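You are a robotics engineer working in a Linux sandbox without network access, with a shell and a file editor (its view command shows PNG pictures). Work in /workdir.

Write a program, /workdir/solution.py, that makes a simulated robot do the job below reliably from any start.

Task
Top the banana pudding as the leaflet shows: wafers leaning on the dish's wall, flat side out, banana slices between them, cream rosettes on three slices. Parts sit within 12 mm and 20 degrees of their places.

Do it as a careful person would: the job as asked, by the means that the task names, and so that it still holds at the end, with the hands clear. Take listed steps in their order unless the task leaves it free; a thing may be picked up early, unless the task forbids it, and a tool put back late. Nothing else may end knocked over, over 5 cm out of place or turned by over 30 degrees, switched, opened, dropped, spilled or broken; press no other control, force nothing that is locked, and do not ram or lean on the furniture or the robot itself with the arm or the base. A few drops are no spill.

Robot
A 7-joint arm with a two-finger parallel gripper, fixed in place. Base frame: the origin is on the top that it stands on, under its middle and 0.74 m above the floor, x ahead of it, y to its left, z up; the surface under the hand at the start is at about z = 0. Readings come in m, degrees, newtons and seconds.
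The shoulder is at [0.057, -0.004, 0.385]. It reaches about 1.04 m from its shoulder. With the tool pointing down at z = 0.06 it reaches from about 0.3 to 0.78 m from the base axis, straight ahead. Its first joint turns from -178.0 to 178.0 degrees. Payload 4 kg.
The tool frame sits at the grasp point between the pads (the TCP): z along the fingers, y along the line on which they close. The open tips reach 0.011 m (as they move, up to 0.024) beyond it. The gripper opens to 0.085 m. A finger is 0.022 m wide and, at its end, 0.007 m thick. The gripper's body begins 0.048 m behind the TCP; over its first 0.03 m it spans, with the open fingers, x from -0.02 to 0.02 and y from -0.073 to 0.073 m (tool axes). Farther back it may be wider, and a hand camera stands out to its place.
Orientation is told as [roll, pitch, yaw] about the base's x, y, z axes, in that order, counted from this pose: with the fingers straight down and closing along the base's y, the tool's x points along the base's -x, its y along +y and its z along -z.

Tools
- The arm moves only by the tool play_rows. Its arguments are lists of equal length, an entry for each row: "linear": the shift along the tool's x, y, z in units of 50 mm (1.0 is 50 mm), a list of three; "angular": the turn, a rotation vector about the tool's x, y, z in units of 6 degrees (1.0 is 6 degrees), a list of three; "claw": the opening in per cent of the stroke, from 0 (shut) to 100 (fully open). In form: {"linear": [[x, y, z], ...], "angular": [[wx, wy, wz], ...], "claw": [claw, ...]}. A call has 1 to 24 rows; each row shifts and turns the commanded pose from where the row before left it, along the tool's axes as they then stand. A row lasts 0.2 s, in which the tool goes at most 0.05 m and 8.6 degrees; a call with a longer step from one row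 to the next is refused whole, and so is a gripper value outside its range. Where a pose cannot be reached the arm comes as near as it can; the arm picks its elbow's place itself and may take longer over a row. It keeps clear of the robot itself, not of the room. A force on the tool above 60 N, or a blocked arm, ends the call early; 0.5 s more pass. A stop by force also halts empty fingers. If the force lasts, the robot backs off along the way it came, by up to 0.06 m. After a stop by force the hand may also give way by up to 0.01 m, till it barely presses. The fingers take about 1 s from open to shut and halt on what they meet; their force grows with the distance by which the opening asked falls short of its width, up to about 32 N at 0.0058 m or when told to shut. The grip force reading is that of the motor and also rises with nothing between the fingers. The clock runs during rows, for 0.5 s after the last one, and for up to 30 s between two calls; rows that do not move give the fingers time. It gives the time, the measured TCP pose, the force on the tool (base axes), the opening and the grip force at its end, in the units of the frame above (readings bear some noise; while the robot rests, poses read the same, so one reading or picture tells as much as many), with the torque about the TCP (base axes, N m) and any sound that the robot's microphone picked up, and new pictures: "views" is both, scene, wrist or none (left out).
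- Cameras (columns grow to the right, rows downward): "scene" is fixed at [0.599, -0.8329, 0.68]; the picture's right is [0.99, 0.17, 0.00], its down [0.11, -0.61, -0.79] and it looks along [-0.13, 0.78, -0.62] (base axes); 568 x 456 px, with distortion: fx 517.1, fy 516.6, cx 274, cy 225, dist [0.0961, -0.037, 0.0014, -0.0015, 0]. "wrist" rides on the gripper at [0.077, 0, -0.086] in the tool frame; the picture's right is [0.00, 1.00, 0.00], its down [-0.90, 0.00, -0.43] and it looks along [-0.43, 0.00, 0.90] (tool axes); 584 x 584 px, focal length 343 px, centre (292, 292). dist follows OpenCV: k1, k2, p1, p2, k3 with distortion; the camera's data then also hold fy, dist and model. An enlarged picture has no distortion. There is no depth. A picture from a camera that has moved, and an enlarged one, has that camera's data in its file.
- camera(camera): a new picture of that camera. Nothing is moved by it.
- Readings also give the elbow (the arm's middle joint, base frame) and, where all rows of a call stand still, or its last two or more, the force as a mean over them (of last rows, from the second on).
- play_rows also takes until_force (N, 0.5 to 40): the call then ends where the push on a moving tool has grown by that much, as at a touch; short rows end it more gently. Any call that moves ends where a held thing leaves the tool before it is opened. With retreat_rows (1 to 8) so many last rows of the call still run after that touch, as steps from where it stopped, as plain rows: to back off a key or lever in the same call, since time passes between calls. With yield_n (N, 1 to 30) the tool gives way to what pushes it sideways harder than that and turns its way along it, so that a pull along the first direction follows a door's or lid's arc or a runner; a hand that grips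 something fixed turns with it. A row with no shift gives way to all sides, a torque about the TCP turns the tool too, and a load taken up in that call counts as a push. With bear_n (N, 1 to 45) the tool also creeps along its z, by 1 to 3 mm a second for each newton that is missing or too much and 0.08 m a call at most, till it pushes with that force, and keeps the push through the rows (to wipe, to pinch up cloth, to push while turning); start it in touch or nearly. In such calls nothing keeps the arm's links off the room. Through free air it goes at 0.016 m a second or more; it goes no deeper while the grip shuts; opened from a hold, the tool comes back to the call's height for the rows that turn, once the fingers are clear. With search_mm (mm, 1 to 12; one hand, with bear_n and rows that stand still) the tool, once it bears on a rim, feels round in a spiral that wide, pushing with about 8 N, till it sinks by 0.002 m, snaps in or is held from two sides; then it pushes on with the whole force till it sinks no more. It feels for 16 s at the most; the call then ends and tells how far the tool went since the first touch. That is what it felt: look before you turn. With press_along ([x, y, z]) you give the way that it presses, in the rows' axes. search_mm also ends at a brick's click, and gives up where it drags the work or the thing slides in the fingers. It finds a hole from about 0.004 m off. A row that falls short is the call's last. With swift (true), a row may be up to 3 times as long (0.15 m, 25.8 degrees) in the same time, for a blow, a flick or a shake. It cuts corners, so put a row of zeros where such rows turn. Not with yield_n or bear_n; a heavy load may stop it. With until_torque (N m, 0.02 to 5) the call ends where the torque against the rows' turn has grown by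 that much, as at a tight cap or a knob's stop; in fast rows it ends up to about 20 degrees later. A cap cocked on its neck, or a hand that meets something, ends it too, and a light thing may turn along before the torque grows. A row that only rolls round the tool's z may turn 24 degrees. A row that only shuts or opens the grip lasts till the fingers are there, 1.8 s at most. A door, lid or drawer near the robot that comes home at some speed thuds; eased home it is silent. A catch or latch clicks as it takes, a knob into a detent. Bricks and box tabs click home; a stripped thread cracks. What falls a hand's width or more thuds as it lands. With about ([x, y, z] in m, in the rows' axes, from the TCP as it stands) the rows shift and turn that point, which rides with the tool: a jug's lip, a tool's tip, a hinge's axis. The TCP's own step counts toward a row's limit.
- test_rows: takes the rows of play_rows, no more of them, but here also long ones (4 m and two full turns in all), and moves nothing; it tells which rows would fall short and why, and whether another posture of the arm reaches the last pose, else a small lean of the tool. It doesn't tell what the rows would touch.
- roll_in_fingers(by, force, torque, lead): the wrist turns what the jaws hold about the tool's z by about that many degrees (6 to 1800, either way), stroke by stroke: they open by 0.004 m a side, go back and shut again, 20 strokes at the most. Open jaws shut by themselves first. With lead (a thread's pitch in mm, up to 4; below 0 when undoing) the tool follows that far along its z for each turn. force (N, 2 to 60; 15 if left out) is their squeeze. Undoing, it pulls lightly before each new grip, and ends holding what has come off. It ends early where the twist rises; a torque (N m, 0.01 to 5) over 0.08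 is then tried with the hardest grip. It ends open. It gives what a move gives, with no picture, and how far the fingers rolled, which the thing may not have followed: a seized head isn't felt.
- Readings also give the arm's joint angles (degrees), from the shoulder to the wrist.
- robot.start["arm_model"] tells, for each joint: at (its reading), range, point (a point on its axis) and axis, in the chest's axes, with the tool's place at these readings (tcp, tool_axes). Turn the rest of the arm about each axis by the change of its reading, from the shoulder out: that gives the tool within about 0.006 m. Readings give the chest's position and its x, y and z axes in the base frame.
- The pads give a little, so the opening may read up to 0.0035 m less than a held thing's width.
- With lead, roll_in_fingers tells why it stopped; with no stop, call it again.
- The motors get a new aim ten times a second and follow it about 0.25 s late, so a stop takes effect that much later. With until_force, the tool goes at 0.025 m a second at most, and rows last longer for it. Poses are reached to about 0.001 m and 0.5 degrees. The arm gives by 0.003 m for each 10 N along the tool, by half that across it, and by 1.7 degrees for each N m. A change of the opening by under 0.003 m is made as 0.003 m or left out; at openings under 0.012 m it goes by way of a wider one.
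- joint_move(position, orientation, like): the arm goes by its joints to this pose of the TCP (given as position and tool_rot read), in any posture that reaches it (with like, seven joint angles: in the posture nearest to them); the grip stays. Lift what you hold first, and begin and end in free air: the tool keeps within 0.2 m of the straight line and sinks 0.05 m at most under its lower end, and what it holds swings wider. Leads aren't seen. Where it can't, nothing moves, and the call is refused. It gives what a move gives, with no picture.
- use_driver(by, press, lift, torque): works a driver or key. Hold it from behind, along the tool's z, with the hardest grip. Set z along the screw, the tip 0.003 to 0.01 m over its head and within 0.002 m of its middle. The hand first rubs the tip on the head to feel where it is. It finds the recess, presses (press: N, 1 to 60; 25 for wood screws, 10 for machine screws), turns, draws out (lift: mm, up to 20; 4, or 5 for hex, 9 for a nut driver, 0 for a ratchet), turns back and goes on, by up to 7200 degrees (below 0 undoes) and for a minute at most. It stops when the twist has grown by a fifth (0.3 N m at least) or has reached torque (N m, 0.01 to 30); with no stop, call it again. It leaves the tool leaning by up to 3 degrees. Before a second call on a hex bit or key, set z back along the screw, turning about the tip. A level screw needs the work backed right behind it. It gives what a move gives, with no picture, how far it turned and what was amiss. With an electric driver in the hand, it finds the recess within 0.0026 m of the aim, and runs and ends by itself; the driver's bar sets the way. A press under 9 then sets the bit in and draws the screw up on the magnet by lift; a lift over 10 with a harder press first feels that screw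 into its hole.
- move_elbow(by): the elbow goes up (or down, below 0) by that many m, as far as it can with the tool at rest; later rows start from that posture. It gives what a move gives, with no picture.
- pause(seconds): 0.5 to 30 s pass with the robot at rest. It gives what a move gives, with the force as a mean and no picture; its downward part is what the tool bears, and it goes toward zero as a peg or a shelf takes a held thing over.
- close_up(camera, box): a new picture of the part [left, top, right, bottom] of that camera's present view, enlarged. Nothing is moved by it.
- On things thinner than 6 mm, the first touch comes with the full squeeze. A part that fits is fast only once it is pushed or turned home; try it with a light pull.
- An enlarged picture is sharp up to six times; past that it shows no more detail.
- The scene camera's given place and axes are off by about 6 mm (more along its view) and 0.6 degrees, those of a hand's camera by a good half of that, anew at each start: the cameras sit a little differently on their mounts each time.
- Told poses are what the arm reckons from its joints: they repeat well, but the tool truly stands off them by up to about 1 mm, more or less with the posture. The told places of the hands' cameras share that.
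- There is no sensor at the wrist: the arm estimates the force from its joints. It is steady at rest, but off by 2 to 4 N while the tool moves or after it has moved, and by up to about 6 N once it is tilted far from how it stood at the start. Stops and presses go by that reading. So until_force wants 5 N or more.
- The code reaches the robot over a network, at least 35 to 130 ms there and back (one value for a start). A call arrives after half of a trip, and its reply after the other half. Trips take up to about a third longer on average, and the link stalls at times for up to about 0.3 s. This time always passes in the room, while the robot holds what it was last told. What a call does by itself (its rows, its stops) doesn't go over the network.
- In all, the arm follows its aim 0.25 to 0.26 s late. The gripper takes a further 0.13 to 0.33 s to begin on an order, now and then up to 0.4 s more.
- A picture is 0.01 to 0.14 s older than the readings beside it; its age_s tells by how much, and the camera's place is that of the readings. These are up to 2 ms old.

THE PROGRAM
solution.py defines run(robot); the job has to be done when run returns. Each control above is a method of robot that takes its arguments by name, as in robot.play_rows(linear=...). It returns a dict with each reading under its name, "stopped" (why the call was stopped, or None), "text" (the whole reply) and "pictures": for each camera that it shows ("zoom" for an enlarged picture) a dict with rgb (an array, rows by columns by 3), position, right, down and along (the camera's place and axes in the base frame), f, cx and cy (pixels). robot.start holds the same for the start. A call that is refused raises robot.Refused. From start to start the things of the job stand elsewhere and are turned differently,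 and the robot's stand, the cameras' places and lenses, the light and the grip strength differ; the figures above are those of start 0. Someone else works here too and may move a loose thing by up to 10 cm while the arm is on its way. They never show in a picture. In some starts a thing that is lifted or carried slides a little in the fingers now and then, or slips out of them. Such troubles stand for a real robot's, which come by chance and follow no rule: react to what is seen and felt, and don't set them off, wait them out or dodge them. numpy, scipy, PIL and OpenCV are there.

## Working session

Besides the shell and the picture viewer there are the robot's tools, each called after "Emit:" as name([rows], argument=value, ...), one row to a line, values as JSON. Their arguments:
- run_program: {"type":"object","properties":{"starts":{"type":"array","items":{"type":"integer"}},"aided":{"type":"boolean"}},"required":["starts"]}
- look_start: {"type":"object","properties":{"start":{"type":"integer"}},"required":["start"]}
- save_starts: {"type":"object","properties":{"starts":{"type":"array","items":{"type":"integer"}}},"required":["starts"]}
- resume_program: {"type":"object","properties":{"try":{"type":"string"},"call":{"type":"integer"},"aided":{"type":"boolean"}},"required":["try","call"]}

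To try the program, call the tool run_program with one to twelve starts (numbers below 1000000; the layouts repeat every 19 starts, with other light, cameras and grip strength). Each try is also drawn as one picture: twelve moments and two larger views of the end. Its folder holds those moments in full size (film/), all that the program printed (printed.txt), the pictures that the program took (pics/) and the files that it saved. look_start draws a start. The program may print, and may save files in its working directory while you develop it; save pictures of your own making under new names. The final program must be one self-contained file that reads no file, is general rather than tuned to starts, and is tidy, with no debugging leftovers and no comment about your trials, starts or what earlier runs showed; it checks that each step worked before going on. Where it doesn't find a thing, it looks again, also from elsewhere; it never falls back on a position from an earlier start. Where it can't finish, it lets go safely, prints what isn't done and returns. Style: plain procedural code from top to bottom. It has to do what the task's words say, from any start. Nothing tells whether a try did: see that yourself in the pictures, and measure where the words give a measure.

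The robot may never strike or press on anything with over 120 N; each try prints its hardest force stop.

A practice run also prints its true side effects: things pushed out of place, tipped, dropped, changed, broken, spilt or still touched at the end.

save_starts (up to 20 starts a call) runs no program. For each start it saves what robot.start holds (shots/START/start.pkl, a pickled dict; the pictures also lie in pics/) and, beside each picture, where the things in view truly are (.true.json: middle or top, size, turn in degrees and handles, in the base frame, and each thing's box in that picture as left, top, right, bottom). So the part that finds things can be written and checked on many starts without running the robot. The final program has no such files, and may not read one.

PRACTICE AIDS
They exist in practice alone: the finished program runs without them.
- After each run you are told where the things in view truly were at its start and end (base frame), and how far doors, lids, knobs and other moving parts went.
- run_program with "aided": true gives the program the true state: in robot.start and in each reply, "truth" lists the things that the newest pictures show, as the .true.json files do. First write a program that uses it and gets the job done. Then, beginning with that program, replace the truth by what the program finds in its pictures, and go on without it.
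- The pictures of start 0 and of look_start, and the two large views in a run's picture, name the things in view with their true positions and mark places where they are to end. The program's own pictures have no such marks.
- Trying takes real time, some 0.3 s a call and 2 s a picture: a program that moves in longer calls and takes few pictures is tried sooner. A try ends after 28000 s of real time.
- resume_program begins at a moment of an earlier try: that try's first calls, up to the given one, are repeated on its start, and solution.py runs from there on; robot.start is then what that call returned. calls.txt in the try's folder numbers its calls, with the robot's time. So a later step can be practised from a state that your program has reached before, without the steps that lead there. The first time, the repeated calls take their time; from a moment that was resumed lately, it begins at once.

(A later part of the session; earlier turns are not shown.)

Emit:
run_program(starts=[1,2,7,8], aided=true)

```text
start 1: the program ran to its end; ended at 257 s after 230 calls; force stops 0; side effects: none; picture: runs/011_start1/film.png
truly, at the start (base frame, m): large wafer middle [0.336, 0.194, 0.034], turned -45.0 degrees; thick banana slice middle [0.59, -0.272, 0.022], turned -45.0 degrees; large wafer middle [0.389, 0.141, 0.034], turned -45.0 degrees; thick banana slice middle [0.64, -0.322, 0.022], turned 10.0 degrees; large wafer middle [0.442, 0.088, 0.034], turned -45.0 degrees; thick banana slice middle [0.689, -0.371, 0.022], turned 65.0 degrees; large wafer middle [0.265, 0.124, 0.034], turned -45.0 degrees; thick banana slice middle [0.649, -0.211, 0.022], turned -168.0 degrees; large wafer middle [0.318, 0.071, 0.034], turned -45.0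 degrees; thick banana slice middle [0.693, -0.269, 0.022], turned 175.0 degrees; large wafer middle [0.371, 0.018, 0.034], turned -45.0 degrees; thick banana slice middle [0.754, -0.307, 0.022], turned 90.0 degrees; frozen cream rosette middle [0.692, -0.146, 0.028], turned -121.0 degrees; frozen cream rosette middle [0.745, -0.19, 0.028], turned -36.0 degrees; frozen cream rosette middle [0.825, -0.257, 0.028], turned -171.0 degrees
truly, at the end (base frame, m): large wafer middle [0.336, 0.194, 0.034], turned -45.0 degrees; thick banana slice middle [0.59, -0.272, 0.022], turned -45.0 degrees; large wafer middle [0.389, 0.141, 0.034], turned -45.0 degrees; thick banana slice middle [0.64, -0.322, 0.022], turned 10.0 degrees; large wafer middle [0.442, 0.088, 0.034], turned -45.0 degrees; thick banana slice middle [0.689, -0.371, 0.022], turned 65.0 degrees; large wafer middle [0.265, 0.124, 0.034], turned -45.0 degrees; thick banana slice middle [0.649, -0.211, 0.022], turned -168.0 degrees; large wafer middle [0.318, 0.071, 0.034], turned -45.0 degrees; thick banana slice middle [0.693, -0.269, 0.022], turned 175.0 degrees; large wafer middle [0.371, 0.018, 0.034], turned -45.0 degrees; thick banana slice middle [0.754, -0.307, 0.022], turned 90.0 degrees; frozen cream rosette middle [0.692, -0.146, 0.028], turned -121.0 degrees; frozen cream rosette middle [0.745, -0.19, 0.028], turned -36.0 degrees; frozen cream rosette middle [0.825, -0.257, 0.028], turned -171.0 degrees
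=225.8 [ 0.692 -0.146  0.028] tilt 0
  err [-406.8   23.6  358.2] [-17.3, -8.2, 9.7, 98.1, 1.2, 90.1, -120.7]
  err [-406.8   23.5  357. ] [-17.7, -7.3, 9.7, 108.0, 1.1, 79.5, -120.4]
  err [-406.6   23.7  358.1] [-17.9, -6.1, 9.8, 113.5, 1.0, 72.8, -120.2]
  grip 0.0211 0.1
  err [-406.6   23.8  358. ] [-17.7, -8.2, 9.3, 100.3, 1.2, 87.8, -120.7]
  err [-44.0516  -2.6484 358.2   ] [-7.1, 14.1, 1.7, 71.5, -0.3, 94.3, -160.7]
  in hand [-200.  -123.8  479.6] expected [ 0.   0.  13.5] 0 0.0211 0.0 []
  LOST [(array([162.,  61.,  28.]), 0), (array([231.,  68.,  28.]), 0), (array([335.,  77.,  28.]), 0)]
  LOST [(array([162.,  61.,  28.]), 0), (array([231.,  68.,  28.]), 0), (array([335.,  77.,  28.]), 0)]
  err [-44.1516  -2.9484 358.3   ] [-7.2, 14.0, 1.7, 71.5, -0.3, 94.4, -160.6]
13 rosette t=235.2 [ 0.745 -0.19   0.028] tilt 2
  err [-527.3929   60.4761  357.6146] [-14.8, -15.9, 15.0, 103.5, 5.6, 92.8, -120.4]
  err [-526.8139   59.7652  357.8307] [-13.0, -15.4, 17.2, 113.4, 6.2, 82.4, -121.2]
  err [-527.1139   59.8652  357.6307] [-13.5, -14.3, 17.8, 119.3, 6.1, 75.4, -120.8]
  grip 0.0211 0.0
  err [-527.6139   60.3652  358.5307] [-13.8, -16.1, 15.8, 105.6, 5.9, 90.8, -120.9]
  err [-85.6431  14.2488 358.7146] [-5.6, 11.9, 3.9, 74.3, -0.3, 95.4, -159.9]
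  in hand [-239.  -130.9  472.2] expected [ 0.  -0.  13.9] 0 0.0211 0.0 []
  LOST [(array([162.,  61.,  28.]), 0), (array([231.,  68.,  28.]), 0), (array([335.,  77.,  28.]), 0)]
  LOST [(array([162.,  61.,  28.]), 0), (array([231.,  68.,  28.]), 0), (array([335.,  77.,  28.]), 0)]
  err [-85.9431  14.4488 358.8   ] [-5.6, 11.9, 3.9, 74.2, -0.3, 95.6, -159.9]
14 rosette t=245.4 [ 0.825 -0.257  0.028] tilt 19
  err [-698.0932  117.4117  358.1076] [-10.7, -20.4, 12.5, 109.3, 18.8, 102.9, -128.9]
  err [-703.0314  117.1652  357.8263] [-11.7, -19.7, 13.2, 118.9, 18.9, 92.9, -130.6]
  err [-702.9314  117.0652  357.9263] [-12.2, -18.5, 13.8, 124.8, 19.0, 85.8, -131.8]
  grip 0.0211 0.0
  err [-703.5314  117.6652  357.9263] [-11.1, -20.7, 12.6, 111.1, 18.9, 101.3, -128.9]
  err [-115.3063   28.4252  357.5076] [-3.0, 21.9, 3.4, 63.9, 4.7, 112.4, -162.1]
  in hand [-384.6 -132.3  372. ] expected [-0.6 -0.  16.5] 0 0.0211 0.0 []
  LOST [(array([162.,  61.,  28.]), 0), (array([231.,  68.,  28.]), 0), (array([335.,  77.,  28.]), 0)]
  LOST [(array([162.,  61.,  28.]), 0), (array([231.,  68.,  28.]), 0), (array([335.,  77.,  28.]), 0)]
  err [-115.5063   28.2252  358.5   ] [-3.0, 21.9, 3.4, 63.4, 4.7, 112.9, -161.9]

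start 2: the program ran to its end; ended at 253 s after 230 calls; force stops 0; side effects: none; picture: runs/011_start2/film.png
truly, at the start (base frame, m): large wafer middle [0.336, 0.194, 0.034], turned -45.0 degrees; thick banana slice middle [0.59, -0.293, 0.022], turned -64.0 degrees; large wafer middle [0.389, 0.141, 0.034], turned -45.0 degrees; thick banana slice middle [0.64, -0.322, 0.022], turned 10.0 degrees; large wafer middle [0.442, 0.088, 0.034], turned -45.0 degrees; thick banana slice middle [0.689, -0.371, 0.022], turned 65.0 degrees; large wafer middle [0.265, 0.124, 0.034], turned -45.0 degrees; thick banana slice middle [0.643, -0.219, 0.022], turned 120.0 degrees; large wafer middle [0.318, 0.071, 0.034], turned -45.0 degrees; thick banana slice middle [0.693, -0.269, 0.022], turned 175.0 degrees; large wafer middle [0.371, 0.018, 0.034], turned -45.0 degrees; thick banana slice middle [0.742, -0.318, 0.022], turned -130.0 degrees; frozen cream rosette middle [0.711, -0.152, 0.028], turned -45.0 degrees; frozen cream rosette middle [0.763, -0.217, 0.028], turned -92.0 degrees; frozen cream rosette middle [0.81, -0.251, 0.028], turned -45.0 degrees; pudding leaflet middle [0.726, 0.118, 0.133], turned -45.0 degrees
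truly, at the end (base frame, m): large wafer middle [0.336, 0.194, 0.034], turned -45.0 degrees; thick banana slice middle [0.59, -0.293, 0.022], turned -64.0 degrees; large wafer middle [0.389, 0.141, 0.034], turned -45.0 degrees; thick banana slice middle [0.64, -0.322, 0.022], turned 10.0 degrees; large wafer middle [0.442, 0.088, 0.034], turned -45.0 degrees; thick banana slice middle [0.689, -0.371, 0.022], turned 65.0 degrees; large wafer middle [0.265, 0.124, 0.034], turned -45.0 degrees; thick banana slice middle [0.643, -0.219, 0.022], turned 120.0 degrees; large wafer middle [0.318, 0.071, 0.034], turned -45.0 degrees; thick banana slice middle [0.693, -0.269, 0.022], turned 175.0 degrees; large wafer middle [0.371, 0.018, 0.034], turned -45.0 degrees; thick banana slice middle [0.742, -0.318, 0.022], turned -130.0 degrees; frozen cream rosette middle [0.711, -0.152, 0.028], turned -45.0 degrees; frozen cream rosette middle [0.763, -0.217, 0.028], turned -92.0 degrees; frozen cream rosette middle [0.81, -0.251, 0.028], turned -45.0 degrees; pudding dish middle [0.534, -0.074, 0.041], turned -45.0 degrees
.028] tilt 0
  err [-437.2  108.7  190. ] [-84.4, 40.9, -114.5, 127.5, 37.9, 76.1, 150.0]
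  err [-437.3  109.3  190.4] [-78.6, 41.4, -103.4, 134.9, 45.2, 65.4, 145.5]
  err [-437.   109.   190.4] [-73.3, 42.7, -95.1, 138.8, 51.9, 59.3, 140.7]
  grip 0.0216 0.0
  err [-437.9  108.7  190. ] [-84.2, 40.4, -112.4, 129.4, 38.9, 73.2, 150.0]
  err [-26.2516  31.1516 189.1   ] [-46.9, 42.3, -77.7, 92.9, 41.9, 79.8, 139.7]
  in hand [-231.2 -108.   309.5] expected [ 0.   0.  13.5] 0 0.0216 0.0 []
  LOST [(array([180.,  70.,  28.]), 0), (array([263.,  61.,  28.]), 0), (array([320.,  70.,  28.]), 0)]
  LOST [(array([180.,  70.,  28.]), 0), (array([263.,  61.,  28.]), 0), (array([320.,  70.,  28.]), 0)]
  err [-26.2516  30.8516 190.    ] [-47.1, 42.1, -77.8, 92.8, 41.9, 79.9, 139.8]
13 rosette t=228.7 [ 0.763 -0.217  0.028] tilt 6
  err [-562.3029  202.2601  190.3315] [-87.1, 37.7, -124.4, 133.5, 27.9, 77.6, 140.3]
  err [-563.9532  203.2534  216.4817] [-46.1, 70.6, -138.0, 138.2, 34.1, 102.3, 85.3]
  err [-563.8532  203.2534  251.5817] [-46.2, 70.5, -138.1, 138.2, 34.1, 102.4, 85.4]
  grip 0.0216 0.1
  err [-563.7532  203.1534  252.1817] [-54.2, 60.7, -142.2, 125.9, 27.6, 106.6, 96.9]
  err [-63.4742  53.2903 251.1315] [-45.0, 51.1, -96.2, 83.3, 47.2, 103.2, 131.2]
  in hand [-289.8 -111.8  343.7] expected [-0.   0.  14.6] 0 0.0216 0.0 []
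  LOST [(array([180.,  70.,  28.]), 0), (array([263.,  61.,  28.]), 0), (array([320.,  70.,  28.]), 0)]
  LOST [(array([180.,  70.,  28.]), 0), (array([263.,  61.,  28.]), 0), (array([320.,  70.,  28.]), 0)]
  err [-63.4742  53.3903 251.2   ] [-45.1, 51.0, -96.3, 83.3, 47.1, 103.2, 131.3]
14 rosette t=240.8 [ 0.81  -0.251  0.028] tilt 16
  err [-658.9267  242.5005  251.1297] [-73.0, 45.0, -133.2, 125.9, 17.4, 97.2, 120.5]
  err [-663.1575  242.6141  265.2977] [-71.2, 45.9, -128.3, 132.4, 20.6, 90.2, 120.0]
  err [-663.0575  242.8141  300.5977] [-71.3, 45.9, -128.4, 132.3, 20.6, 90.2, 120.0]
  grip 0.0216 0.2
  err [-662.7575  243.0141  281.5977] [-41.5, 62.8, -147.3, 122.9, 14.2, 109.6, 76.6]
  err [-97.088   74.9125 280.8297] [-40.1, 46.0, -84.7, 74.0, 35.7, 109.6, 138.5]
  in hand [-371.6 -117.5  310.7] expected [-0.4  0.  16.1] 0 0.0216 0.1 []
  LOST [(array([180.,  70.,  28.]), 0), (array([263.,  61.,  28.]), 0), (array([320.,  70.,  28.]), 0)]
  LOST [(array([180.,  70.,  28.]), 0), (array([263.,  61.,  28.]), 0), (array([320.,  70.,  28.]), 0)]
  err [-97.288   74.8125 281.1   ] [-40.2, 45.8, -84.8, 73.8, 35.6, 109.7, 138.6]

start 7: the program ran to its end; ended at 255 s after 231 calls; force stops 0; side effects: none; picture: runs/011_start7/film.png
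truly, at the start (base frame, m): large wafer middle [0.15, 0.325, 0.034], turned 0.0 degrees; thick banana slice middle [0.66, 0.175, 0.022], turned 0.0 degrees; large wafer middle [0.225, 0.325, 0.034], turned 0.0 degrees; thick banana slice middle [0.73, 0.175, 0.022], turned 55.0 degrees; large wafer middle [0.3, 0.325, 0.034], turned 0.0 degrees; thick banana slice middle [0.8, 0.175, 0.022], turned 110.0 degrees; large wafer middle [0.15, 0.225, 0.034], turned 0.0 degrees; thick banana slice middle [0.66, 0.25, 0.022], turned 165.0 degrees; large wafer middle [0.225, 0.225, 0.034], turned 0.0 degrees; thick banana slice middle [0.73, 0.25, 0.022], turned -140.0 degrees; large wafer middle [0.3, 0.225, 0.034], turned 0.0 degrees; thick banana slice middle [0.8, 0.25, 0.022], turned -85.0 degrees; frozen cream rosette middle [0.66, 0.345, 0.028], turned 0.0 degrees; frozen cream rosette middle [0.717, 0.344, 0.028], turned 63.0 degrees; frozen cream rosette middle [0.814, 0.348, 0.028], turned 101.0 degrees
truly, at the end (base frame, m): large wafer middle [0.15, 0.325, 0.034], turned 0.0 degrees; thick banana slice middle [0.66, 0.175, 0.022], turned 0.0 degrees; large wafer middle [0.225, 0.325, 0.034], turned 0.0 degrees; thick banana slice middle [0.73, 0.175, 0.022], turned 55.0 degrees; large wafer middle [0.3, 0.325, 0.034], turned 0.0 degrees; thick banana slice middle [0.8, 0.175, 0.022], turned 110.0 degrees; large wafer middle [0.15, 0.225, 0.034], turned 0.0 degrees; thick banana slice middle [0.66, 0.25, 0.022], turned 165.0 degrees; large wafer middle [0.225, 0.225, 0.034], turned 0.0 degrees; thick banana slice middle [0.73, 0.25, 0.022], turned -140.0 degrees; large wafer middle [0.3, 0.225, 0.034], turned 0.0 degrees; thick banana slice middle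 [0.8, 0.25, 0.022], turned -85.0 degrees; frozen cream rosette middle [0.66, 0.345, 0.028], turned 0.0 degrees; frozen cream rosette middle [0.717, 0.344, 0.028], turned 63.0 degrees; frozen cream rosette middle [0.814, 0.348, 0.028], turned 101.0 degrees
5]
12 rosette t=222.3 [0.66  0.345 0.028] tilt 0
  err [-335.2 -375.   306.9] [-11.4, -6.0, -3.8, 105.6, -0.7, 80.2, -115.0]
  err [-334.9 -374.   307.4] [-11.3, -3.7, -4.2, 114.4, -0.6, 69.2, -115.4]
  err [-335.  -374.2  307.3] [-11.3, -1.5, -4.3, 119.4, -0.4, 62.0, -115.5]
  grip 0.0217 0.1
  err [-335.3 -374.6  308.2] [-11.3, -5.7, -3.8, 107.5, -0.6, 78.0, -115.1]
  err [  20.2 -149.2  308.3] [7.0, 17.3, -13.8, 77.0, 4.1, 86.1, -163.2]
  in hand [-279.1   63.1  429.7] expected [ 0.   0.  13.5] 0 0.0217 0.2 []
  LOST [(array([180.,  70.,  28.]), 0), (array([237.,  69.,  28.]), 0), (array([334.,  73.,  28.]), 0)]
  LOST [(array([180.,  70.,  28.]), 0), (array([237.,  69.,  28.]), 0), (array([334.,  73.,  28.]), 0)]
  err [  20.3 -149.1  308.3] [7.1, 17.3, -13.8, 76.8, 4.1, 86.3, -163.2]
13 rosette t=233.0 [0.717 0.344 0.028] tilt 7
  err [-438.6088 -395.5433  307.9789] [-9.0, -9.9, -2.7, 109.1, 5.8, 84.1, -119.7]
  err [-440.5347 -396.5804  307.3383] [-9.2, -7.7, -3.1, 118.1, 6.1, 73.1, -121.1]
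  err [-440.1347 -396.6804  307.3383] [-9.3, -5.5, -3.3, 123.2, 6.5, 65.7, -122.0]
  grip 0.0217 0.0
  err [-440.2347 -396.6804  307.9383] [-9.5, -9.6, -2.8, 110.9, 5.6, 82.0, -119.5]
  err [ -21.2196 -157.2921  308.1789] [8.3, 19.3, -14.4, 74.7, 6.4, 93.1, -165.0]
  in hand [-348.3   57.4  391.1] expected [-0.  -0.  14.8] 0 0.0217 0.0 []
  LOST [(array([180.,  70.,  28.]), 0), (array([237.,  69.,  28.]), 0), (array([334.,  73.,  28.]), 0)]
  LOST [(array([180.,  70.,  28.]), 0), (array([237.,  69.,  28.]), 0), (array([334.,  73.,  28.]), 0)]
  err [ -21.3196 -157.4921  308.4   ] [8.3, 19.2, -14.3, 74.6, 6.4, 93.3, -164.9]
14 rosette t=244.4 [0.814 0.348 0.028] tilt 23
  err [-609.8856 -439.9703  307.2079] [-5.6, -13.2, -3.5, 115.9, 17.4, 91.1, -127.5]
  err [-615.5894 -444.149   306.9098] [-6.1, -10.7, -3.7, 124.5, 17.9, 80.6, -130.7]
  err [-615.1894 -444.249   307.7098] [-6.3, -8.0, -4.0, 129.5, 18.5, 73.3, -133.4]
  grip 0.0217 0.0
  err [-614.6894 -443.549   308.0098] [-6.6, -13.2, -3.7, 117.3, 17.5, 89.5, -127.3]
  err [ -57.0649 -163.8716  308.3079] [14.6, 28.2, -11.4, 65.2, 10.5, 109.5, -166.7]
  in hand [-460.5   52.2  268.9] expected [-0.8 -0.  16.9] 0 0.0217 0.1 []
  LOST [(array([180.,  70.,  28.]), 0), (array([237.,  69.,  28.]), 0), (array([334.,  73.,  28.]), 0)]
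  LOST [(array([180.,  70.,  28.]), 0), (array([237.,  69.,  28.]), 0), (array([334.,  73.,  28.]), 0)]
  err [ -57.2649 -164.3716  308.7   ] [14.6, 28.1, -11.3, 64.9, 10.5, 109.9, -166.6]

start 8: the program ran to its end; ended at 293 s after 247 calls; force stops 0; side effects: none; picture: runs/011_start8/film.png
truly, at the start (base frame, m): large wafer middle [0.371, 0.159, 0.034], turned -45.0 degrees; thick banana slice middle [0.626, -0.308, 0.022], turned -45.0 degrees; large wafer middle [0.424, 0.106, 0.034], turned -45.0 degrees; thick banana slice middle [0.675, -0.357, 0.022], turned 10.0 degrees; large wafer middle [0.477, 0.053, 0.034], turned -45.0 degrees; thick banana slice middle [0.725, -0.407, 0.022], turned 65.0 degrees; large wafer middle [0.301, 0.088, 0.034], turned -45.0 degrees; thick banana slice middle [0.67, -0.274, 0.022], turned -133.0 degrees; large wafer middle [0.354, 0.035, 0.034], turned -45.0 degrees; thick banana slice middle [0.728, -0.304, 0.022], turned 175.0 degrees; large wafer middle [0.407, -0.018, 0.034], turned -45.0 degrees; thick banana slice middle [0.778, -0.354, 0.022], turned -130.0 degrees; frozen cream rosette middle [0.754, -0.193, 0.028], turned -57.0 degrees; frozen cream rosette middle [0.786, -0.23, 0.028], turned 126.0 degrees; frozen cream rosette middle [0.854, -0.305, 0.028], turned 138.0 degrees; pudding dish middle [0.569, -0.11, 0.041], turned -45.0 degrees
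truly, at the end (base frame, m): large wafer middle [0.371, 0.159, 0.034], turned -45.0 degrees; thick banana slice middle [0.626, -0.308, 0.022], turned -45.0 degrees; large wafer middle [0.424, 0.106, 0.034], turned -45.0 degrees; thick banana slice middle [0.675, -0.357, 0.022], turned 10.0 degrees; large wafer middle [0.477, 0.053, 0.034], turned -45.0 degrees; thick banana slice middle [0.621, -0.13, 0.052], turned 62.0 degrees; large wafer middle [0.301, 0.088, 0.034], turned -45.0 degrees; thick banana slice middle [0.67, -0.274, 0.022], turned -133.0 degrees; large wafer middle [0.354, 0.035, 0.034], turned -45.0 degrees; thick banana slice middle [0.728, -0.304, 0.022], turned 175.0 degrees; large wafer middle [0.407, -0.018, 0.034], turned -45.0 degrees; thick banana slice middle [0.778, -0.354, 0.022], turned -130.0 degrees; frozen cream rosette middle [0.55, -0.059, 0.058], turned -81.0 degrees; frozen cream rosette middle [0.555, -0.125, 0.058], turned 106.0 degrees; frozen cream rosette middle [0.621, -0.13, 0.069], turned 126.0 degrees; pudding dish middle [0.569, -0.11, 0.041], turned -45.0 degrees
.357  0.022] tilt 2
  err [-485.7756  334.4795  201.2146] [70.4, 49.4, 146.4, 136.0, -21.4, 87.4, -72.9]
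  err [-486.5637  334.2467  238.0307] [94.1, 34.1, 143.0, 139.2, -17.1, 71.2, -99.7]
  err [-486.5637  334.2467  273.2307] [94.1, 34.2, 143.1, 139.2, -17.1, 71.3, -99.6]
  grip 29.2 -> 29.1/0.2
  err [-484.9637  335.1467  273.2307] [97.6, 36.6, 151.5, 126.0, -12.9, 87.8, -100.1]
  err [-120.0431   11.7488  267.4146] [37.4, 30.0, 81.2, 88.6, -26.6, 88.5, -120.0]
  in hand [-137.1 -249.8  387.2] expected [-0.2  0.  19.9] 0 0.0291 0.0 []
  LOST [(array([ 180., -100.,   22.]), 0), (array([ 249., -100.,   22.]), 0), (array([ 320., -100.,   22.]), 0), (array([187., -45.,  22.]), 0), (array([249., -25.,  22.]), 0), (array([320., -25.,  22.]), 0)]
  LOST [(array([ 180., -100.,   22.]), 0), (array([ 249., -100.,   22.]), 0), (array([ 320., -100.,   22.]), 0), (array([187., -45.,  22.]), 0), (array([249., -25.,  22.]), 0), (array([320., -25.,  22.]), 0)]
  err [-120.0431   11.9488  267.3   ] [37.5, 30.0, 81.3, 88.5, -26.6, 88.6, -120.1]
10 slice t=206.0 [ 0.725 -0.407  0.022] tilt 14
  STOP t=211.7 stopped in row 10: the arm was blocked (arm near the robot's body); the commanded pose is  [0.1547, -0.0333, 0.409] [-21.0, -19.5, -11.1, 122.4, 3.4, 89.2, -150.7] 0.0443 0.0 []
  grip 29.2 -> 29.5/0.9
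  in hand [-2.4  0.1 21.9] expected [-1.8  0.  21.7] 0 0.0295 0.1 []
  placed (array([51., 22., 52.]), 0)
11 slice t=230.3 [ 0.778 -0.354  0.022] tilt 17
  grip 29.2 -> 29.5/0.1
  in hand [  5.9 -17.8 101.8] expected [-2.2 -0.  22. ] 0 0.0295 0.0 []
  LOST [(array([ 180., -100.,   22.]), 0), (array([ 249., -100.,   22.]), 0), (array([51., 22., 52.]), 0), (array([187., -45.,  22.]), 0), (array([249., -25.,  22.]), 0), (array([320., -25.,  22.]), 0)]
  LOST [(array([ 180., -100.,   22.]), 0), (array([ 249., -100.,   22.]), 0), (array([51., 22., 52.]), 0), (array([187., -45.,  22.]), 0), (array([249., -25.,  22.]), 0), (array([320., -25.,  22.]), 0)]
12 rosette t=242.0 [ 0.754 -0.193  0.028] tilt 4
  grip 0.0245 11.8
  in hand [-0.1  0.3 13.2] expected [ 0.   0.  14.2] 0 0.0245 11.1 []
  placed (array([-50.,  22.,  58.]), 0)
13 rosette t=258.3 [ 0.786 -0.23   0.028] tilt 11
  grip 0.0248 11.7
  in hand [-1.4  0.3 15.2] expected [-0.2  0.  15.4] 0 0.0248 11.4 []
  placed (array([  0., -21.,  58.]), 0)
14 rosette t=274.8 [ 0.854 -0.305  0.028] tilt 27
  grip 0.0245 11.2
  in hand [-1.2 -0.3 17.1] expected [-1.1  0.  17.3] 0 0.0245 10.9 []
  placed (array([51., 22., 69.]), 0)
```

```bash
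cd /workdir; ls; ls runs dev tmp; cat dev/aided.py; head -c 3000 runs/011_start1/printed.txt
```

```text
dev
pics
runs
shots
solution.py
start0
tmp
dev:
aided.py
e1.py
e2.py
e3.py
e4.py
e5.py
e6.py
e7.py
lib0.py
mont.py
util.py

runs:
002_start0
003_start7
004_start0
005_start0
006_start0
006_start5
007_start0
008_start0
008_start11
009_start0
009_start11
009_start14
009_start3
010_start11
010_start14
010_start19
010_start3
011_start1
011_start2
011_start7
011_start8

tmp:
a.png
b.png
m0.png
m12.png
m18.png
m6.png
s0.png
w.png
z.png
import numpy as np, cv2, pickle
from scipy.spatial.transform import Rotation as Rot
np.set_printoptions(precision=4,suppress=True,linewidth=200)
R0=np.diag([-1.,1,-1]); UP=np.array([0,0,1.])
S={}; LOG=[]
def rot(axis,deg):
    a=np.array(axis,float); return Rot.from_rotvec(a/np.linalg.norm(a)*np.radians(deg)).as_matrix()
def pose(r):
    return np.array(r['position']),Rot.from_euler('xyz',r['tool_rot'],degrees=True).as_matrix()@R0
def hand(heading,tilt=0,lean=0):
    return rot([0,0,1],heading)@rot([1,0,0],lean)@rot([0,1,0],-tilt)@np.diag([1.,-1,-1])
def play(robot,lin,ang,**kw):
    r=robot.play_rows(linear=lin,angular=ang,claw=[S['claw']]*len(lin),**kw); S['r']=r
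    if r['stopped']:
        print('  STOP t=%.1f'%r['time'],r['stopped'][:90],r['position'],r['joint angles'],r['gripper_width'],r['grasp_force'],[l for l in r['text'].split('\n') if 'sound' in l or 'heard' in l]); S['p'],S['R']=pose(r)
    return r
def go(robot,p=None,R=None,step=0.04,hold=0):
    p0,Ra=S['p'],S['R']
    p=p0 if p is None else np.array(p,float); R=Ra if R is None else R
    rv=Rot.from_matrix(Ra.T@R).as_rotvec()
    n=int(max(1,np.ceil(np.linalg.norm(p-p0)/step),np.ceil(np.degrees(np.linalg.norm(rv))/8)))
    lin=[];ang=[];Rc=Ra
    for i in range(n):
        lin.append((Rc.T@(p-p0)/n/0.05).tolist()); ang.append((np.degrees(rv)/n/6).tolist()); Rc=Rc@Rot.from_rotvec(rv/n).as_matrix()
    lin+=[[0,0,0]]*hold; ang+=[[0,0,0]]*hold
    for i in range(0,len(lin),24):
        r=play(robot,lin[i:i+24],ang[i:i+24])
        if r['stopped']: return False
    S['p'],S['R']=p,R
    e=np.linalg.norm(pose(r)[0]-p)
    if e>0.002: print('  err',(pose(r)[0]-p)*1000,r['joint angles'])
    return True
def must(robot,p=None,R=None,**kw):
    p=S['p'] if p is None else p; R=S['R'] if R is None else R
    return go(robot,p,R,**kw) or go(robot,p,R,**kw)
def jaws(robot,mm):
    S['claw']=min(100,mm/.85); return play(robot,[[0,0,0]],[[0,0,0]])
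def proj(c,P):
    d=np.atleast_2d(P)-c['position']; x=d@c['right']/(d@c['along']); y=d@c['down']/(d@c['along'])
    return np.c_[c['f']*x+c['cx'],c.get('fy',c['f'])*y+c['cy']]
def keep(tag,c,r):
    LOG.append(dict(tag=tag,truth=r.get('truth'),r={k:v for k,v in S['r'].items() if k not in('pictures','truth','text','arm_model')},cam={k:v for k,v in c.items() if k!='rgb'},png=cv2.imencode('.png',c['rgb'][:,:,::-1])[1]))
def look(robot,tag,cam='wrist'):
    r=robot.camera(camera=cam); c=r['pictures'][cam]; keep(tag,c,r); S['truth']=r.get('truth',[]); return c
def things(name): return [t for t in S['truth'] if name in t['name']]
def tilt_for(P,heading):
    for t in sorted(range(-30,46),key=abs):
        R=hand(heading,t)
        d=[np.linalg.norm(P+[0,0,h]-0.3335*R[:,2]-[0.06,0,0.385]) for h in (0,0.08)]
        if min(d)>0.285 and max(d)<0.705: return t
def squeeze(robot,width,need):
    free=width
    for i in range(6):
        r=jaws(robot,free-0.9); w=r['gripper_width']*1000
        print('  grip %.1f -> %.1f/%.1f'%(free-0.9,w,r['grasp_force']))
        if r['grasp_force']>=need or (need<1 and w<29.65): return
        free=min(free-0.1,w); jaws(robot,width+5+0.3*i)
def run(robot):
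    try: job(robot)
    finally: pickle.dump(LOG,open('log.pkl','wb'))
def job(robot):
    S['r']=robot.start; S['claw']=100; S['p'],S['R']=pose(robot.start); S['truth']=robot.start['truth']
    w=things('wafer'); yaw=w[0]['yaw']; A=rot(UP,yaw)
    loc=np.array([A.T@t['centre'] for t in w]); D=A@[loc[:,0].max()+0.18,(loc[:,1].max()+loc[:,1].min())/2,0]
    W=lambda u,v,z: D+A@np.array([u,v,z])
    inv=lambda P: A.T@(np.array(P)-D)
    j7=robot.start['joint angles'][6]
    h0=np.degrees(np.arctan2(S['R'][1,0],S['R'][0,0]))
    must(robot,W(-0.05,-0.05,0.3),hand(h0+np.sign(j7)*80)); print(j7,S['r']['joint angles'])
    for k,(u,v,z,h,t,l) in enumerate([(0,0,.22,0,0,0),(0,-0.02,.2,80,0,0),(0,0.02,.2,-80,0,0),(0.2,0,.22,10,15,0),(-0.24,0,.2,0,-10,0)]):
        must(robot,W(u,v,z),hand(yaw+h,t,l),hold=1); look(robot,'survey%d'%k)
    print(S['r']['joint angles'])
    jobs=[('wafer',u,s) for s in (1,-1) for u in (0.05,0,-0.05)]+[('slice',u,s) for u in (-0.05,0,0.05) for s in (1,-1)]+[('rosette',-0.05,1),('rosette',0,-1),('rosette',0.05,1)]
    look(robot,'scene','scene'); seen=S['truth']
    for n,(kind,u,s) in enumerate(jobs):
        if n==6:
            must(robot,W(0.2,0,.22),hand(yaw+10,15),hold=1); look(robot,'survey'); seen=S['truth']
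        if n==0: seen=LOG[-2]['truth']
        c=[t for t in seen if kind in t['name'] and abs(inv(t['centre'])[0])>0.11 and (kind!='wafer' or inv(t['centre'])[1]*s>0)]
        if not c: print('none',kind); continue
        t=min(c,key=lambda t:abs(inv(t['centre'])[0])); seen=[x for x in seen if x is not t]; P=np.array(t['centre'])
        h=yaw if kind=='wafer' else np.degrees(np.arctan2(P[1],P[0]-0.06)); tilt=tilt_for(P,h); R=hand(h,tilt)
        print(n,kind,'t=%.1f'%S['r']['time'],P,'tilt',tilt)
        S['claw']={'wafer':20,'slice':44,'rosette':40}[kind]/.85
        must(robot,[P[0],P[1],0.11]-0.024*R[:,2],R,hold=1); look(robot,'hover %d %s'%(n,kind))
        Q=min((np.array(x['centre']) for x in things(kind)),key=lambda q:np.linalg.norm(q-P),default=P)
        if np.linalg.norm(Q-P)>0.003: print('  MOVED',P,Q); P=Q; must(robot,[P[0],P[1],0.11]-0.024*R[:,2],R)
        if kind=='wafer': G=np.array([P[0],P[1],0.0345])-0.0305*R[:,2]
        else: G=np.array([P[0],P[1],0.0175+0.011*abs(np.sin(np.radians(tilt)))])-0.024*R[:,2]+R[:,0]*[1,1,0]*0.005*tilt/30
        must(robot,G+[0,0,0.035]); must(robot,G,step=0.015,hold=1)
        if kind=='rosette': r=jaws(robot,21.5); print('  grip',r['gripper_width'],r['grasp_force'])
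        else: squeeze(robot,*{'wafer':(9.7,1.0),'slice':(30.05,0.4)}[kind])
        ok=go(robot,G+[0,0,0.08],step=0.02)
        R2=hand(yaw,0) if kind=='wafer' else hand(yaw+10,tilt)
        ok=ok and go(robot,W(u*0.5,0,0.125)-0.024*R2[:,2],R2,hold=1)
        if not ok: robot.pause(seconds=1)
        look(robot,'carry %d %s'%(n,kind))
        p,Rm=pose(S['r']); held=min(things(kind),key=lambda x:np.linalg.norm(x['centre']-p),default=None)
        off=Rm.T@(held['centre']-p) if held else np.ones(3)
        print('  in hand',np.round(off*1000,1),'expected',np.round(R.T@(P-G)*1000,1),held and held['tilt'],S['r']['gripper_width'],S['r']['grasp_force'],[ (t['centre'],t['yaw']) for t in things('dish') if np.linalg.norm((t['centre']-D)[:2])>0.002])
        if np.linalg.norm(off)>0.045:
            print('  LOST',[(np.round(inv(x['centre'])*1000),x['tilt']) for x in things(kind)]); look(robot,'lost','scene'); print('  LOST',[(np.round(inv(x['centre'])*1000),x['tilt']) for x in things(kind)])
            must(robot,S['p']*[1,1,0]+[0,0,0.15]); continue
        if kind=='wafer':
            a=np.radians(27); up=A@[0,s*np.sin(a),np.cos(a)]; nin=A@[0,-s*np.cos(a),np.sin(a)]
            R2=hand(yaw,0,-27*s); T=W(u,s*0.0616,0.046)+up*(0.0185+0.001)+nin*(0.0047+0.001)-R2@[off[0],0,off[2]]; back=up
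        else:
            T=W(u,s*0.022,{'slice':0.0515+0.002,'rosette':0.057+0.0122+0.0015}[kind])-R2@off; back=UP
        must(robot,T+[0,0,0.03],R2); must(robot,T,step=0.012,hold=1)
        jaws(robot,{'wafer':16,'slice':37,'rosette':32}[kind])
        must(robot,T+back*0.04,step=0.015)
        must(robot,W(-0.03,0,0.17),hand(yaw,10),hold=1); look(robot,'check %d %s'%(n,kind))
        x=min(things(kind),key=lambda x:np.linalg.norm(x['centre']-T),default=None); print('  placed',x and (np.round(inv(x['centre'])*1000),x['tilt']))
  err [-3.5185 -6.8708  0.8   ] [30.8, 77.7, 123.1, 104.2, -67.4, 117.5, -175.5]
-115.4 [30.8, 77.7, 123.1, 104.2, -67.4, 117.5, -175.5]
  err [-74.9292  -8.0708  80.4   ] [30.6, 77.5, 122.9, 104.3, -67.4, 117.4, -175.3]
  err [-40.8871  10.5714  80.1   ] [37.1, 61.8, 101.0, 103.3, -60.3, 93.1, -108.7]
  err [-89.6714 -21.6129  79.8   ] [30.4, 80.4, 122.6, 106.6, -69.6, 117.5, -175.4]
  err [-417.3506  151.6506   79.4   ] [53.0, 50.1, 112.4, 126.7, -31.1, 82.0, -93.3]
  err [ 333.9764 -154.4764   81.    ] [24.9, 65.3, 86.9, 67.3, -73.0, 89.4, -136.5]
[24.9, 65.3, 86.9, 67.3, -73.0, 89.4, -136.5]
0 wafer t=17.1 [0.442 0.088 0.034] tilt 0
  err [ 196.9 -198.6   81.2] [20.6, 69.8, 84.4, 72.0, -69.5, 91.1, -128.7]
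  err [ 197.5 -197.7   81.5] [20.9, 72.7, 83.4, 73.9, -72.1, 88.7, -127.5]
  err [ 197.2 -198.4   81.1] [20.9, 75.2, 81.1, 75.3, -73.8, 85.4, -126.7]
  grip 8.8 -> 9.5/0.1
  grip 8.6 -> 9.2/0.0
  grip 8.3 -> 8.8/0.0
  grip 7.9 -> 7.5/0.1
  grip 6.6 -> 7.1/0.1
  grip 6.2 -> 6.8/0.0
  err [ 197.5 -198.3   81.4] [20.6, 69.1, 85.2, 71.2, -69.2, 92.3, -129.1]
  err [-118.4069   29.7069   80.1   ] [41.4, 60.6, 96.3, 116.4, -61.4, 82.5, -104.6]
  in hand [ 62.8  80.5 194.9] expected [ 0.  0. 31.] 90 0.016 0.1 []
  LOST [(array([-330.,   50.,   34.]), 90), (array([-255.,   50.,   34.]), 90), (array([-180.,   50.,   34.]), 90), (array([-331.,  -50.,   34.]), 90), (array([-256.,  -50.,   34.]), 90), (array([-181.,  -50.,   34.]), 90)]
  LOST [(array([-330.,   50.,   34.]), 90), (array([-255.,   50.,   34.]), 90), (array([-180.,   50.,   34.]), 90), (array([-331.,  -50.,   34.]), 90), (array([-256.,  -50.,   34.]), 90), (array([-181.,  -50.,   34.]), 90)]
  err [-118.7069   29.9069   80.5   ] [41.4, 60.5, 96.4, 116.3, -61.2, 82.6, -104.7]
1 wafer t=38.9 [0.389 0.141 0.034] tilt 0
  err [ 325.2 -250.5   81.4] [11.8, 73.2, 82.3, 48.2, -72.6, 95.5, -143.3]
  err [ 325.  -250.3   81.2] [12.6, 75.4, 80.7, 50.7, -73.2, 92.1, -142.1]
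  err [ 325.3 -250.4   81. ] [13.1, 78.3, 80.4, 52.5, -75.2, 89.6, -141.0]
  grip 8.8 -> 9.5/0.1
  grip 8.6 -> 7.5/0.1
  grip 6.6 -> 7.1/0.0
  grip 6.2 -> 6.5/0.0
  grip 5.6 -> 4.8/0.0
  grip 3.9 -> 4.1/0.1
  err [ 324.6 -250.9   81.7] [11.7, 72.3, 82.5, 47.6, -72.2, 96.3, -143.6]
  err [-75.7292  12.6292  80.2   ] [40.2, 61.7, 94.7, 111.8, -62.3, 83.7, -108.1]
  in hand [ 87.5  80.5 194.9] expected [ 0.  0. 31.] 90 0.016 0.0 []
  LOST [(array([-330.,   50.,   34.]), 90), (array([-255.,   50.,   34.]), 90), (array([-180.,   50.,   34.]), 90), (array([-331.,  -50.,   34.]), 90), (array([-256.,  -50.,   34.]), 90), (array([-181.,  -50.,   34.]), 90)]
  LOST [(array([-330.,   50.,   34.]), 90), (array([-255.,   50.,   34.]), 90), (array([-180.,   50.,   34.]), 90), (array([-331.,  -50.,   34.]), 90), (array([-256.,  -50.,   34.]), 90), (array([-181.,  -50.,   34.]), 90)]
  err [-75.6292  12.4292  80.1   ] [40.1, 61.7, 94.7, 111.6, -62.1, 83.9, -108.2]
2 wafer t=63.1 [0.336 0.194 0.034] tilt 0
  err [ 440.1 -301.    81.7] [-6.7, 77.
```

```bash
cd /workdir; cat dev/lib0.py dev/util.py dev/mont.py; cat shots/0/pics/*scene*.true.json | head -c 3000
```

```text
import numpy as np, cv2, pickle
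from scipy.spatial.transform import Rotation as Rot
np.set_printoptions(precision=4,suppress=True,linewidth=200)
R0=np.diag([-1.,1,-1])
S={}
def rot(axis,deg):
    a=np.array(axis,float); return Rot.from_rotvec(a/np.linalg.norm(a)*np.radians(deg)).as_matrix()
def pose(r):
    return np.array(r['position']),Rot.from_euler('xyz',r['tool_rot'],degrees=True).as_matrix()@R0
def rpy(R):
    return Rot.from_matrix(R@R0).as_euler('xyz',degrees=True).tolist()
def hand(heading,tilt=0,lean=0):
    # tool x points along heading; tilt swings the fingers toward tool x; lean rolls about heading
    return rot([0,0,1],heading)@rot([1,0,0],lean)@rot([0,1,0],-tilt)@np.diag([1.,-1,-1])
def show(tag,r):
    print(tag,r.get('time'),r.get('position'),r.get('tool_rot'),'F',r.get('wrist_force'),'w',r.get('gripper_width'),r.get('grasp_force'),r.get('joint angles'),r.get('stopped'))
def init(robot):
    S['r']=robot.start; S['claw']=100; S['p'],S['R']=pose(robot.start)
def jm(robot,p,R,like=None):
    kw={} if like is None else dict(like=list(like))
    r=robot.joint_move(position=list(map(float,p)),orientation=rpy(R),**kw)
    S['r']=r; S['p'],S['R']=np.array(p,float),R; show('jm',r); return r
def go(robot,p=None,R=None,claw=None,step=0.04,hold=0,measured=False,**kw):
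    p0,Ra=pose(S['r']) if measured else (S['p'],S['R'])
    p=p0 if p is None else np.array(p,float); R=Ra if R is None else R
    if claw is not None: S['claw']=claw
    rv=Rot.from_matrix(Ra.T@R).as_rotvec()
    n=int(max(1,np.ceil(np.linalg.norm(p-p0)/step),np.ceil(np.degrees(np.linalg.norm(rv))/7)))
    lin=[];ang=[];Rc=Ra
    for i in range(n):
        lin.append((Rc.T@(p-p0)/n/0.05).tolist()); ang.append((np.degrees(rv)/n/6).tolist()); Rc=Rc@Rot.from_rotvec(rv/n).as_matrix()
    lin+=[[0,0,0]]*hold; ang+=[[0,0,0]]*hold
    for i in range(0,len(lin),24):
        r=robot.play_rows(linear=lin[i:i+24],angular=ang[i:i+24],claw=[S['claw']]*len(lin[i:i+24]),**kw)
    S['r']=r; S['p'],S['R']=p,R
    pm,Rm=pose(r)
    show('go',r)
    return r
def proj(c,P):
    d=np.atleast_2d(P)-c['position']; x=d@c['right']/(d@c['along']); y=d@c['down']/(d@c['along'])
    if 'dist' in c:
        k1,k2,p1,p2,k3=c['dist']; r2=x*x+y*y; k=1+k1*r2+k2*r2*r2+k3*r2**3
        x,y=x*k+2*p1*x*y+p2*(r2+2*x*x),y*k+p1*(r2+2*y*y)+2*p2*x*y
    return np.c_[c['f']*x+c['cx'],c.get('fy',c['f'])*y+c['cy']]
def zoom(robot,cam,c,P,half):
    u,v=proj(c,P)[0]; h=half*c['f']/((np.array(P)-c['position'])@c['along'])
    H,W=c['rgb'].shape[:2]
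    box=[max(0,int(u-h)),max(0,int(v-h)),min(W,int(u+h)),min(H,int(v+h))]
    return robot.close_up(camera=cam,box=box)['pictures']['zoom']
import json,cv2,numpy as np
def load(f):
    c=json.load(open(f[:-4]+'.json'))
    for k in ('position','right','down','along'): c[k]=np.array(c[k])
    c['rgb']=cv2.imread(f)[:,:,::-1].copy(); return c
import sys,cv2,glob,numpy as np
out=sys.argv[1]; cols=int(sys.argv[2]); size=int(sys.argv[3]); fs=sys.argv[4:]
g=[]
for f in fs:
    im=cv2.imread(f); h,w=im.shape[:2]; k=size/max(h,w)
    im=cv2.resize(im,(int(w*k),int(h*k)),interpolation=cv2.INTER_AREA)
    c=np.zeros((size,size,3),np.uint8); c[:im.shape[0],:im.shape[1]]=im
    p=f.split('/'); cv2.putText(c,(p[1] if len(p)>2 else '')+' '+p[-1][:-4],(4,14),0,0.45,(0,255,255),1); g.append(c)
while len(g)%cols: g.append(g[0]*0)
cv2.imwrite(out,np.vstack([np.hstack(g[i:i+cols]) for i in range(0,len(g),cols)]))
{"time_s": 0.0, "things": [{"name": "large wafer", "centre": [0.336, 0.194, 0.034], "size": [0.037, 0.037, 0.01], "yaw": -45.0, "tilt": 90, "foot_top_z": [0.016, 0.053], "box": [234, 152, 244, 168]}, {"name": "thick banana slice", "centre": [0.59, -0.272, 0.022], "size": [0.03, 0.029, 0.011], "yaw": -45.0, "tilt": 0, "foot_top_z": [0.016, 0.027], "box": [319, 322, 338, 341]}, {"name": "large wafer", "centre": [0.389, 0.141, 0.034], "size": [0.037, 0.037, 0.01], "yaw": -45.0, "tilt": 90, "foot_top_z": [0.016, 0.053], "box": [251, 166, 262, 182]}, {"name": "thick banana slice", "centre": [0.64, -0.322, 0.022], "size": [0.03, 0.029, 0.011], "yaw": 10.0, "tilt": 0, "foot_top_z": [0.016, 0.027], "box": [348, 351, 369, 372]}, {"name": "large wafer", "centre": [0.442, 0.088, 0.034], "size": [0.037, 0.037, 0.01], "yaw": -45.0, "tilt": 90, "foot_top_z": [0.016, 0.053], "box": [270, 182, 281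, 198]}, {"name": "thick banana slice", "centre": [0.689, -0.371, 0.022], "size": [0.03, 0.029, 0.011], "yaw": 65.0, "tilt": 0, "foot_top_z": [0.016, 0.027], "box": [381, 383, 404, 406]}, {"name": "large wafer", "centre": [0.265, 0.124, 0.034], "size": [0.037, 0.037, 0.01], "yaw": -45.0, "tilt": 90, "foot_top_z": [0.016, 0.053], "box": [195, 166, 205, 181]}, {"name": "thick banana slice", "centre": [0.643, -0.219, 0.022], "size": [0.03, 0.029, 0.011], "yaw": 120.0, "tilt": 0, "foot_top_z": [0.016, 0.027], "box": [353, 303, 372, 320]}, {"name": "large wafer", "centre": [0.318, 0.071, 0.034], "size": [0.037, 0.037, 0.01], "yaw": -45.0, "tilt": 90, "foot_top_z": [0.016, 0.053], "box": [211, 181, 222, 196]}, {"name": "thick banana slice", "centre": [0.693, -0.269, 0.022], "size": [0.03, 0.029, 0.011], "yaw": 175.0, "tilt": 0, "foot_top_z": [0.016, 0.027], "box": [383, 329, 404, 348]}, {"name": "large wafer", "centre": [0.371, 0.018, 0.034], "size": [0.037, 0.037, 0.01], "yaw": -45.0, "tilt": 90, "foot_top_z": [0.016, 0.053], "box": [229, 197, 241, 214]}, {"name": "thick banana slice", "centre": [0.767, -0.32, 0.022], "size": [0.03, 0.029, 0.011], "yaw": 56.0, "tilt": 0, "foot_top_z": [0.016, 0.027], "box": [434, 363, 457, 384]}, {"name": "frozen cream rosette", "centre": [0.711, -0.152, 0.028], "size": [0.025, 0.025, 0.024], "yaw": -45.0, "tilt": 0, "foot_top_z": [0.016, 0.041], "box": [394, 280, 411, 295]}, {"name": "frozen cream rosette", "centre": [0.76, -0.202, 0.028], "size": [0.025, 0.025, 0.024], "yaw": -45.0, "tilt": 0, "foot_top_z": [0.016, 0.041], "box": [425, 305, 443, 321]}, {"name": "frozen cream rosette", "centre": [0.81, -0.251, 0.028], "size": [0.025, 0.025, 0.024], "yaw": -45.0, "tilt": 0, "foot_top_z": [0.016, 0.041], "box": [460, 332, 480, 349]}, {"name":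 "pudding dish", "centre": [0.534, -0.074, 0.041], "size": [0.2, 0.15, 0.05], "yaw": -45.0, "tilt": 0, "foot_top_z": [0.016, 0.066], "box": [249, 194, 371, 279]}]}
```

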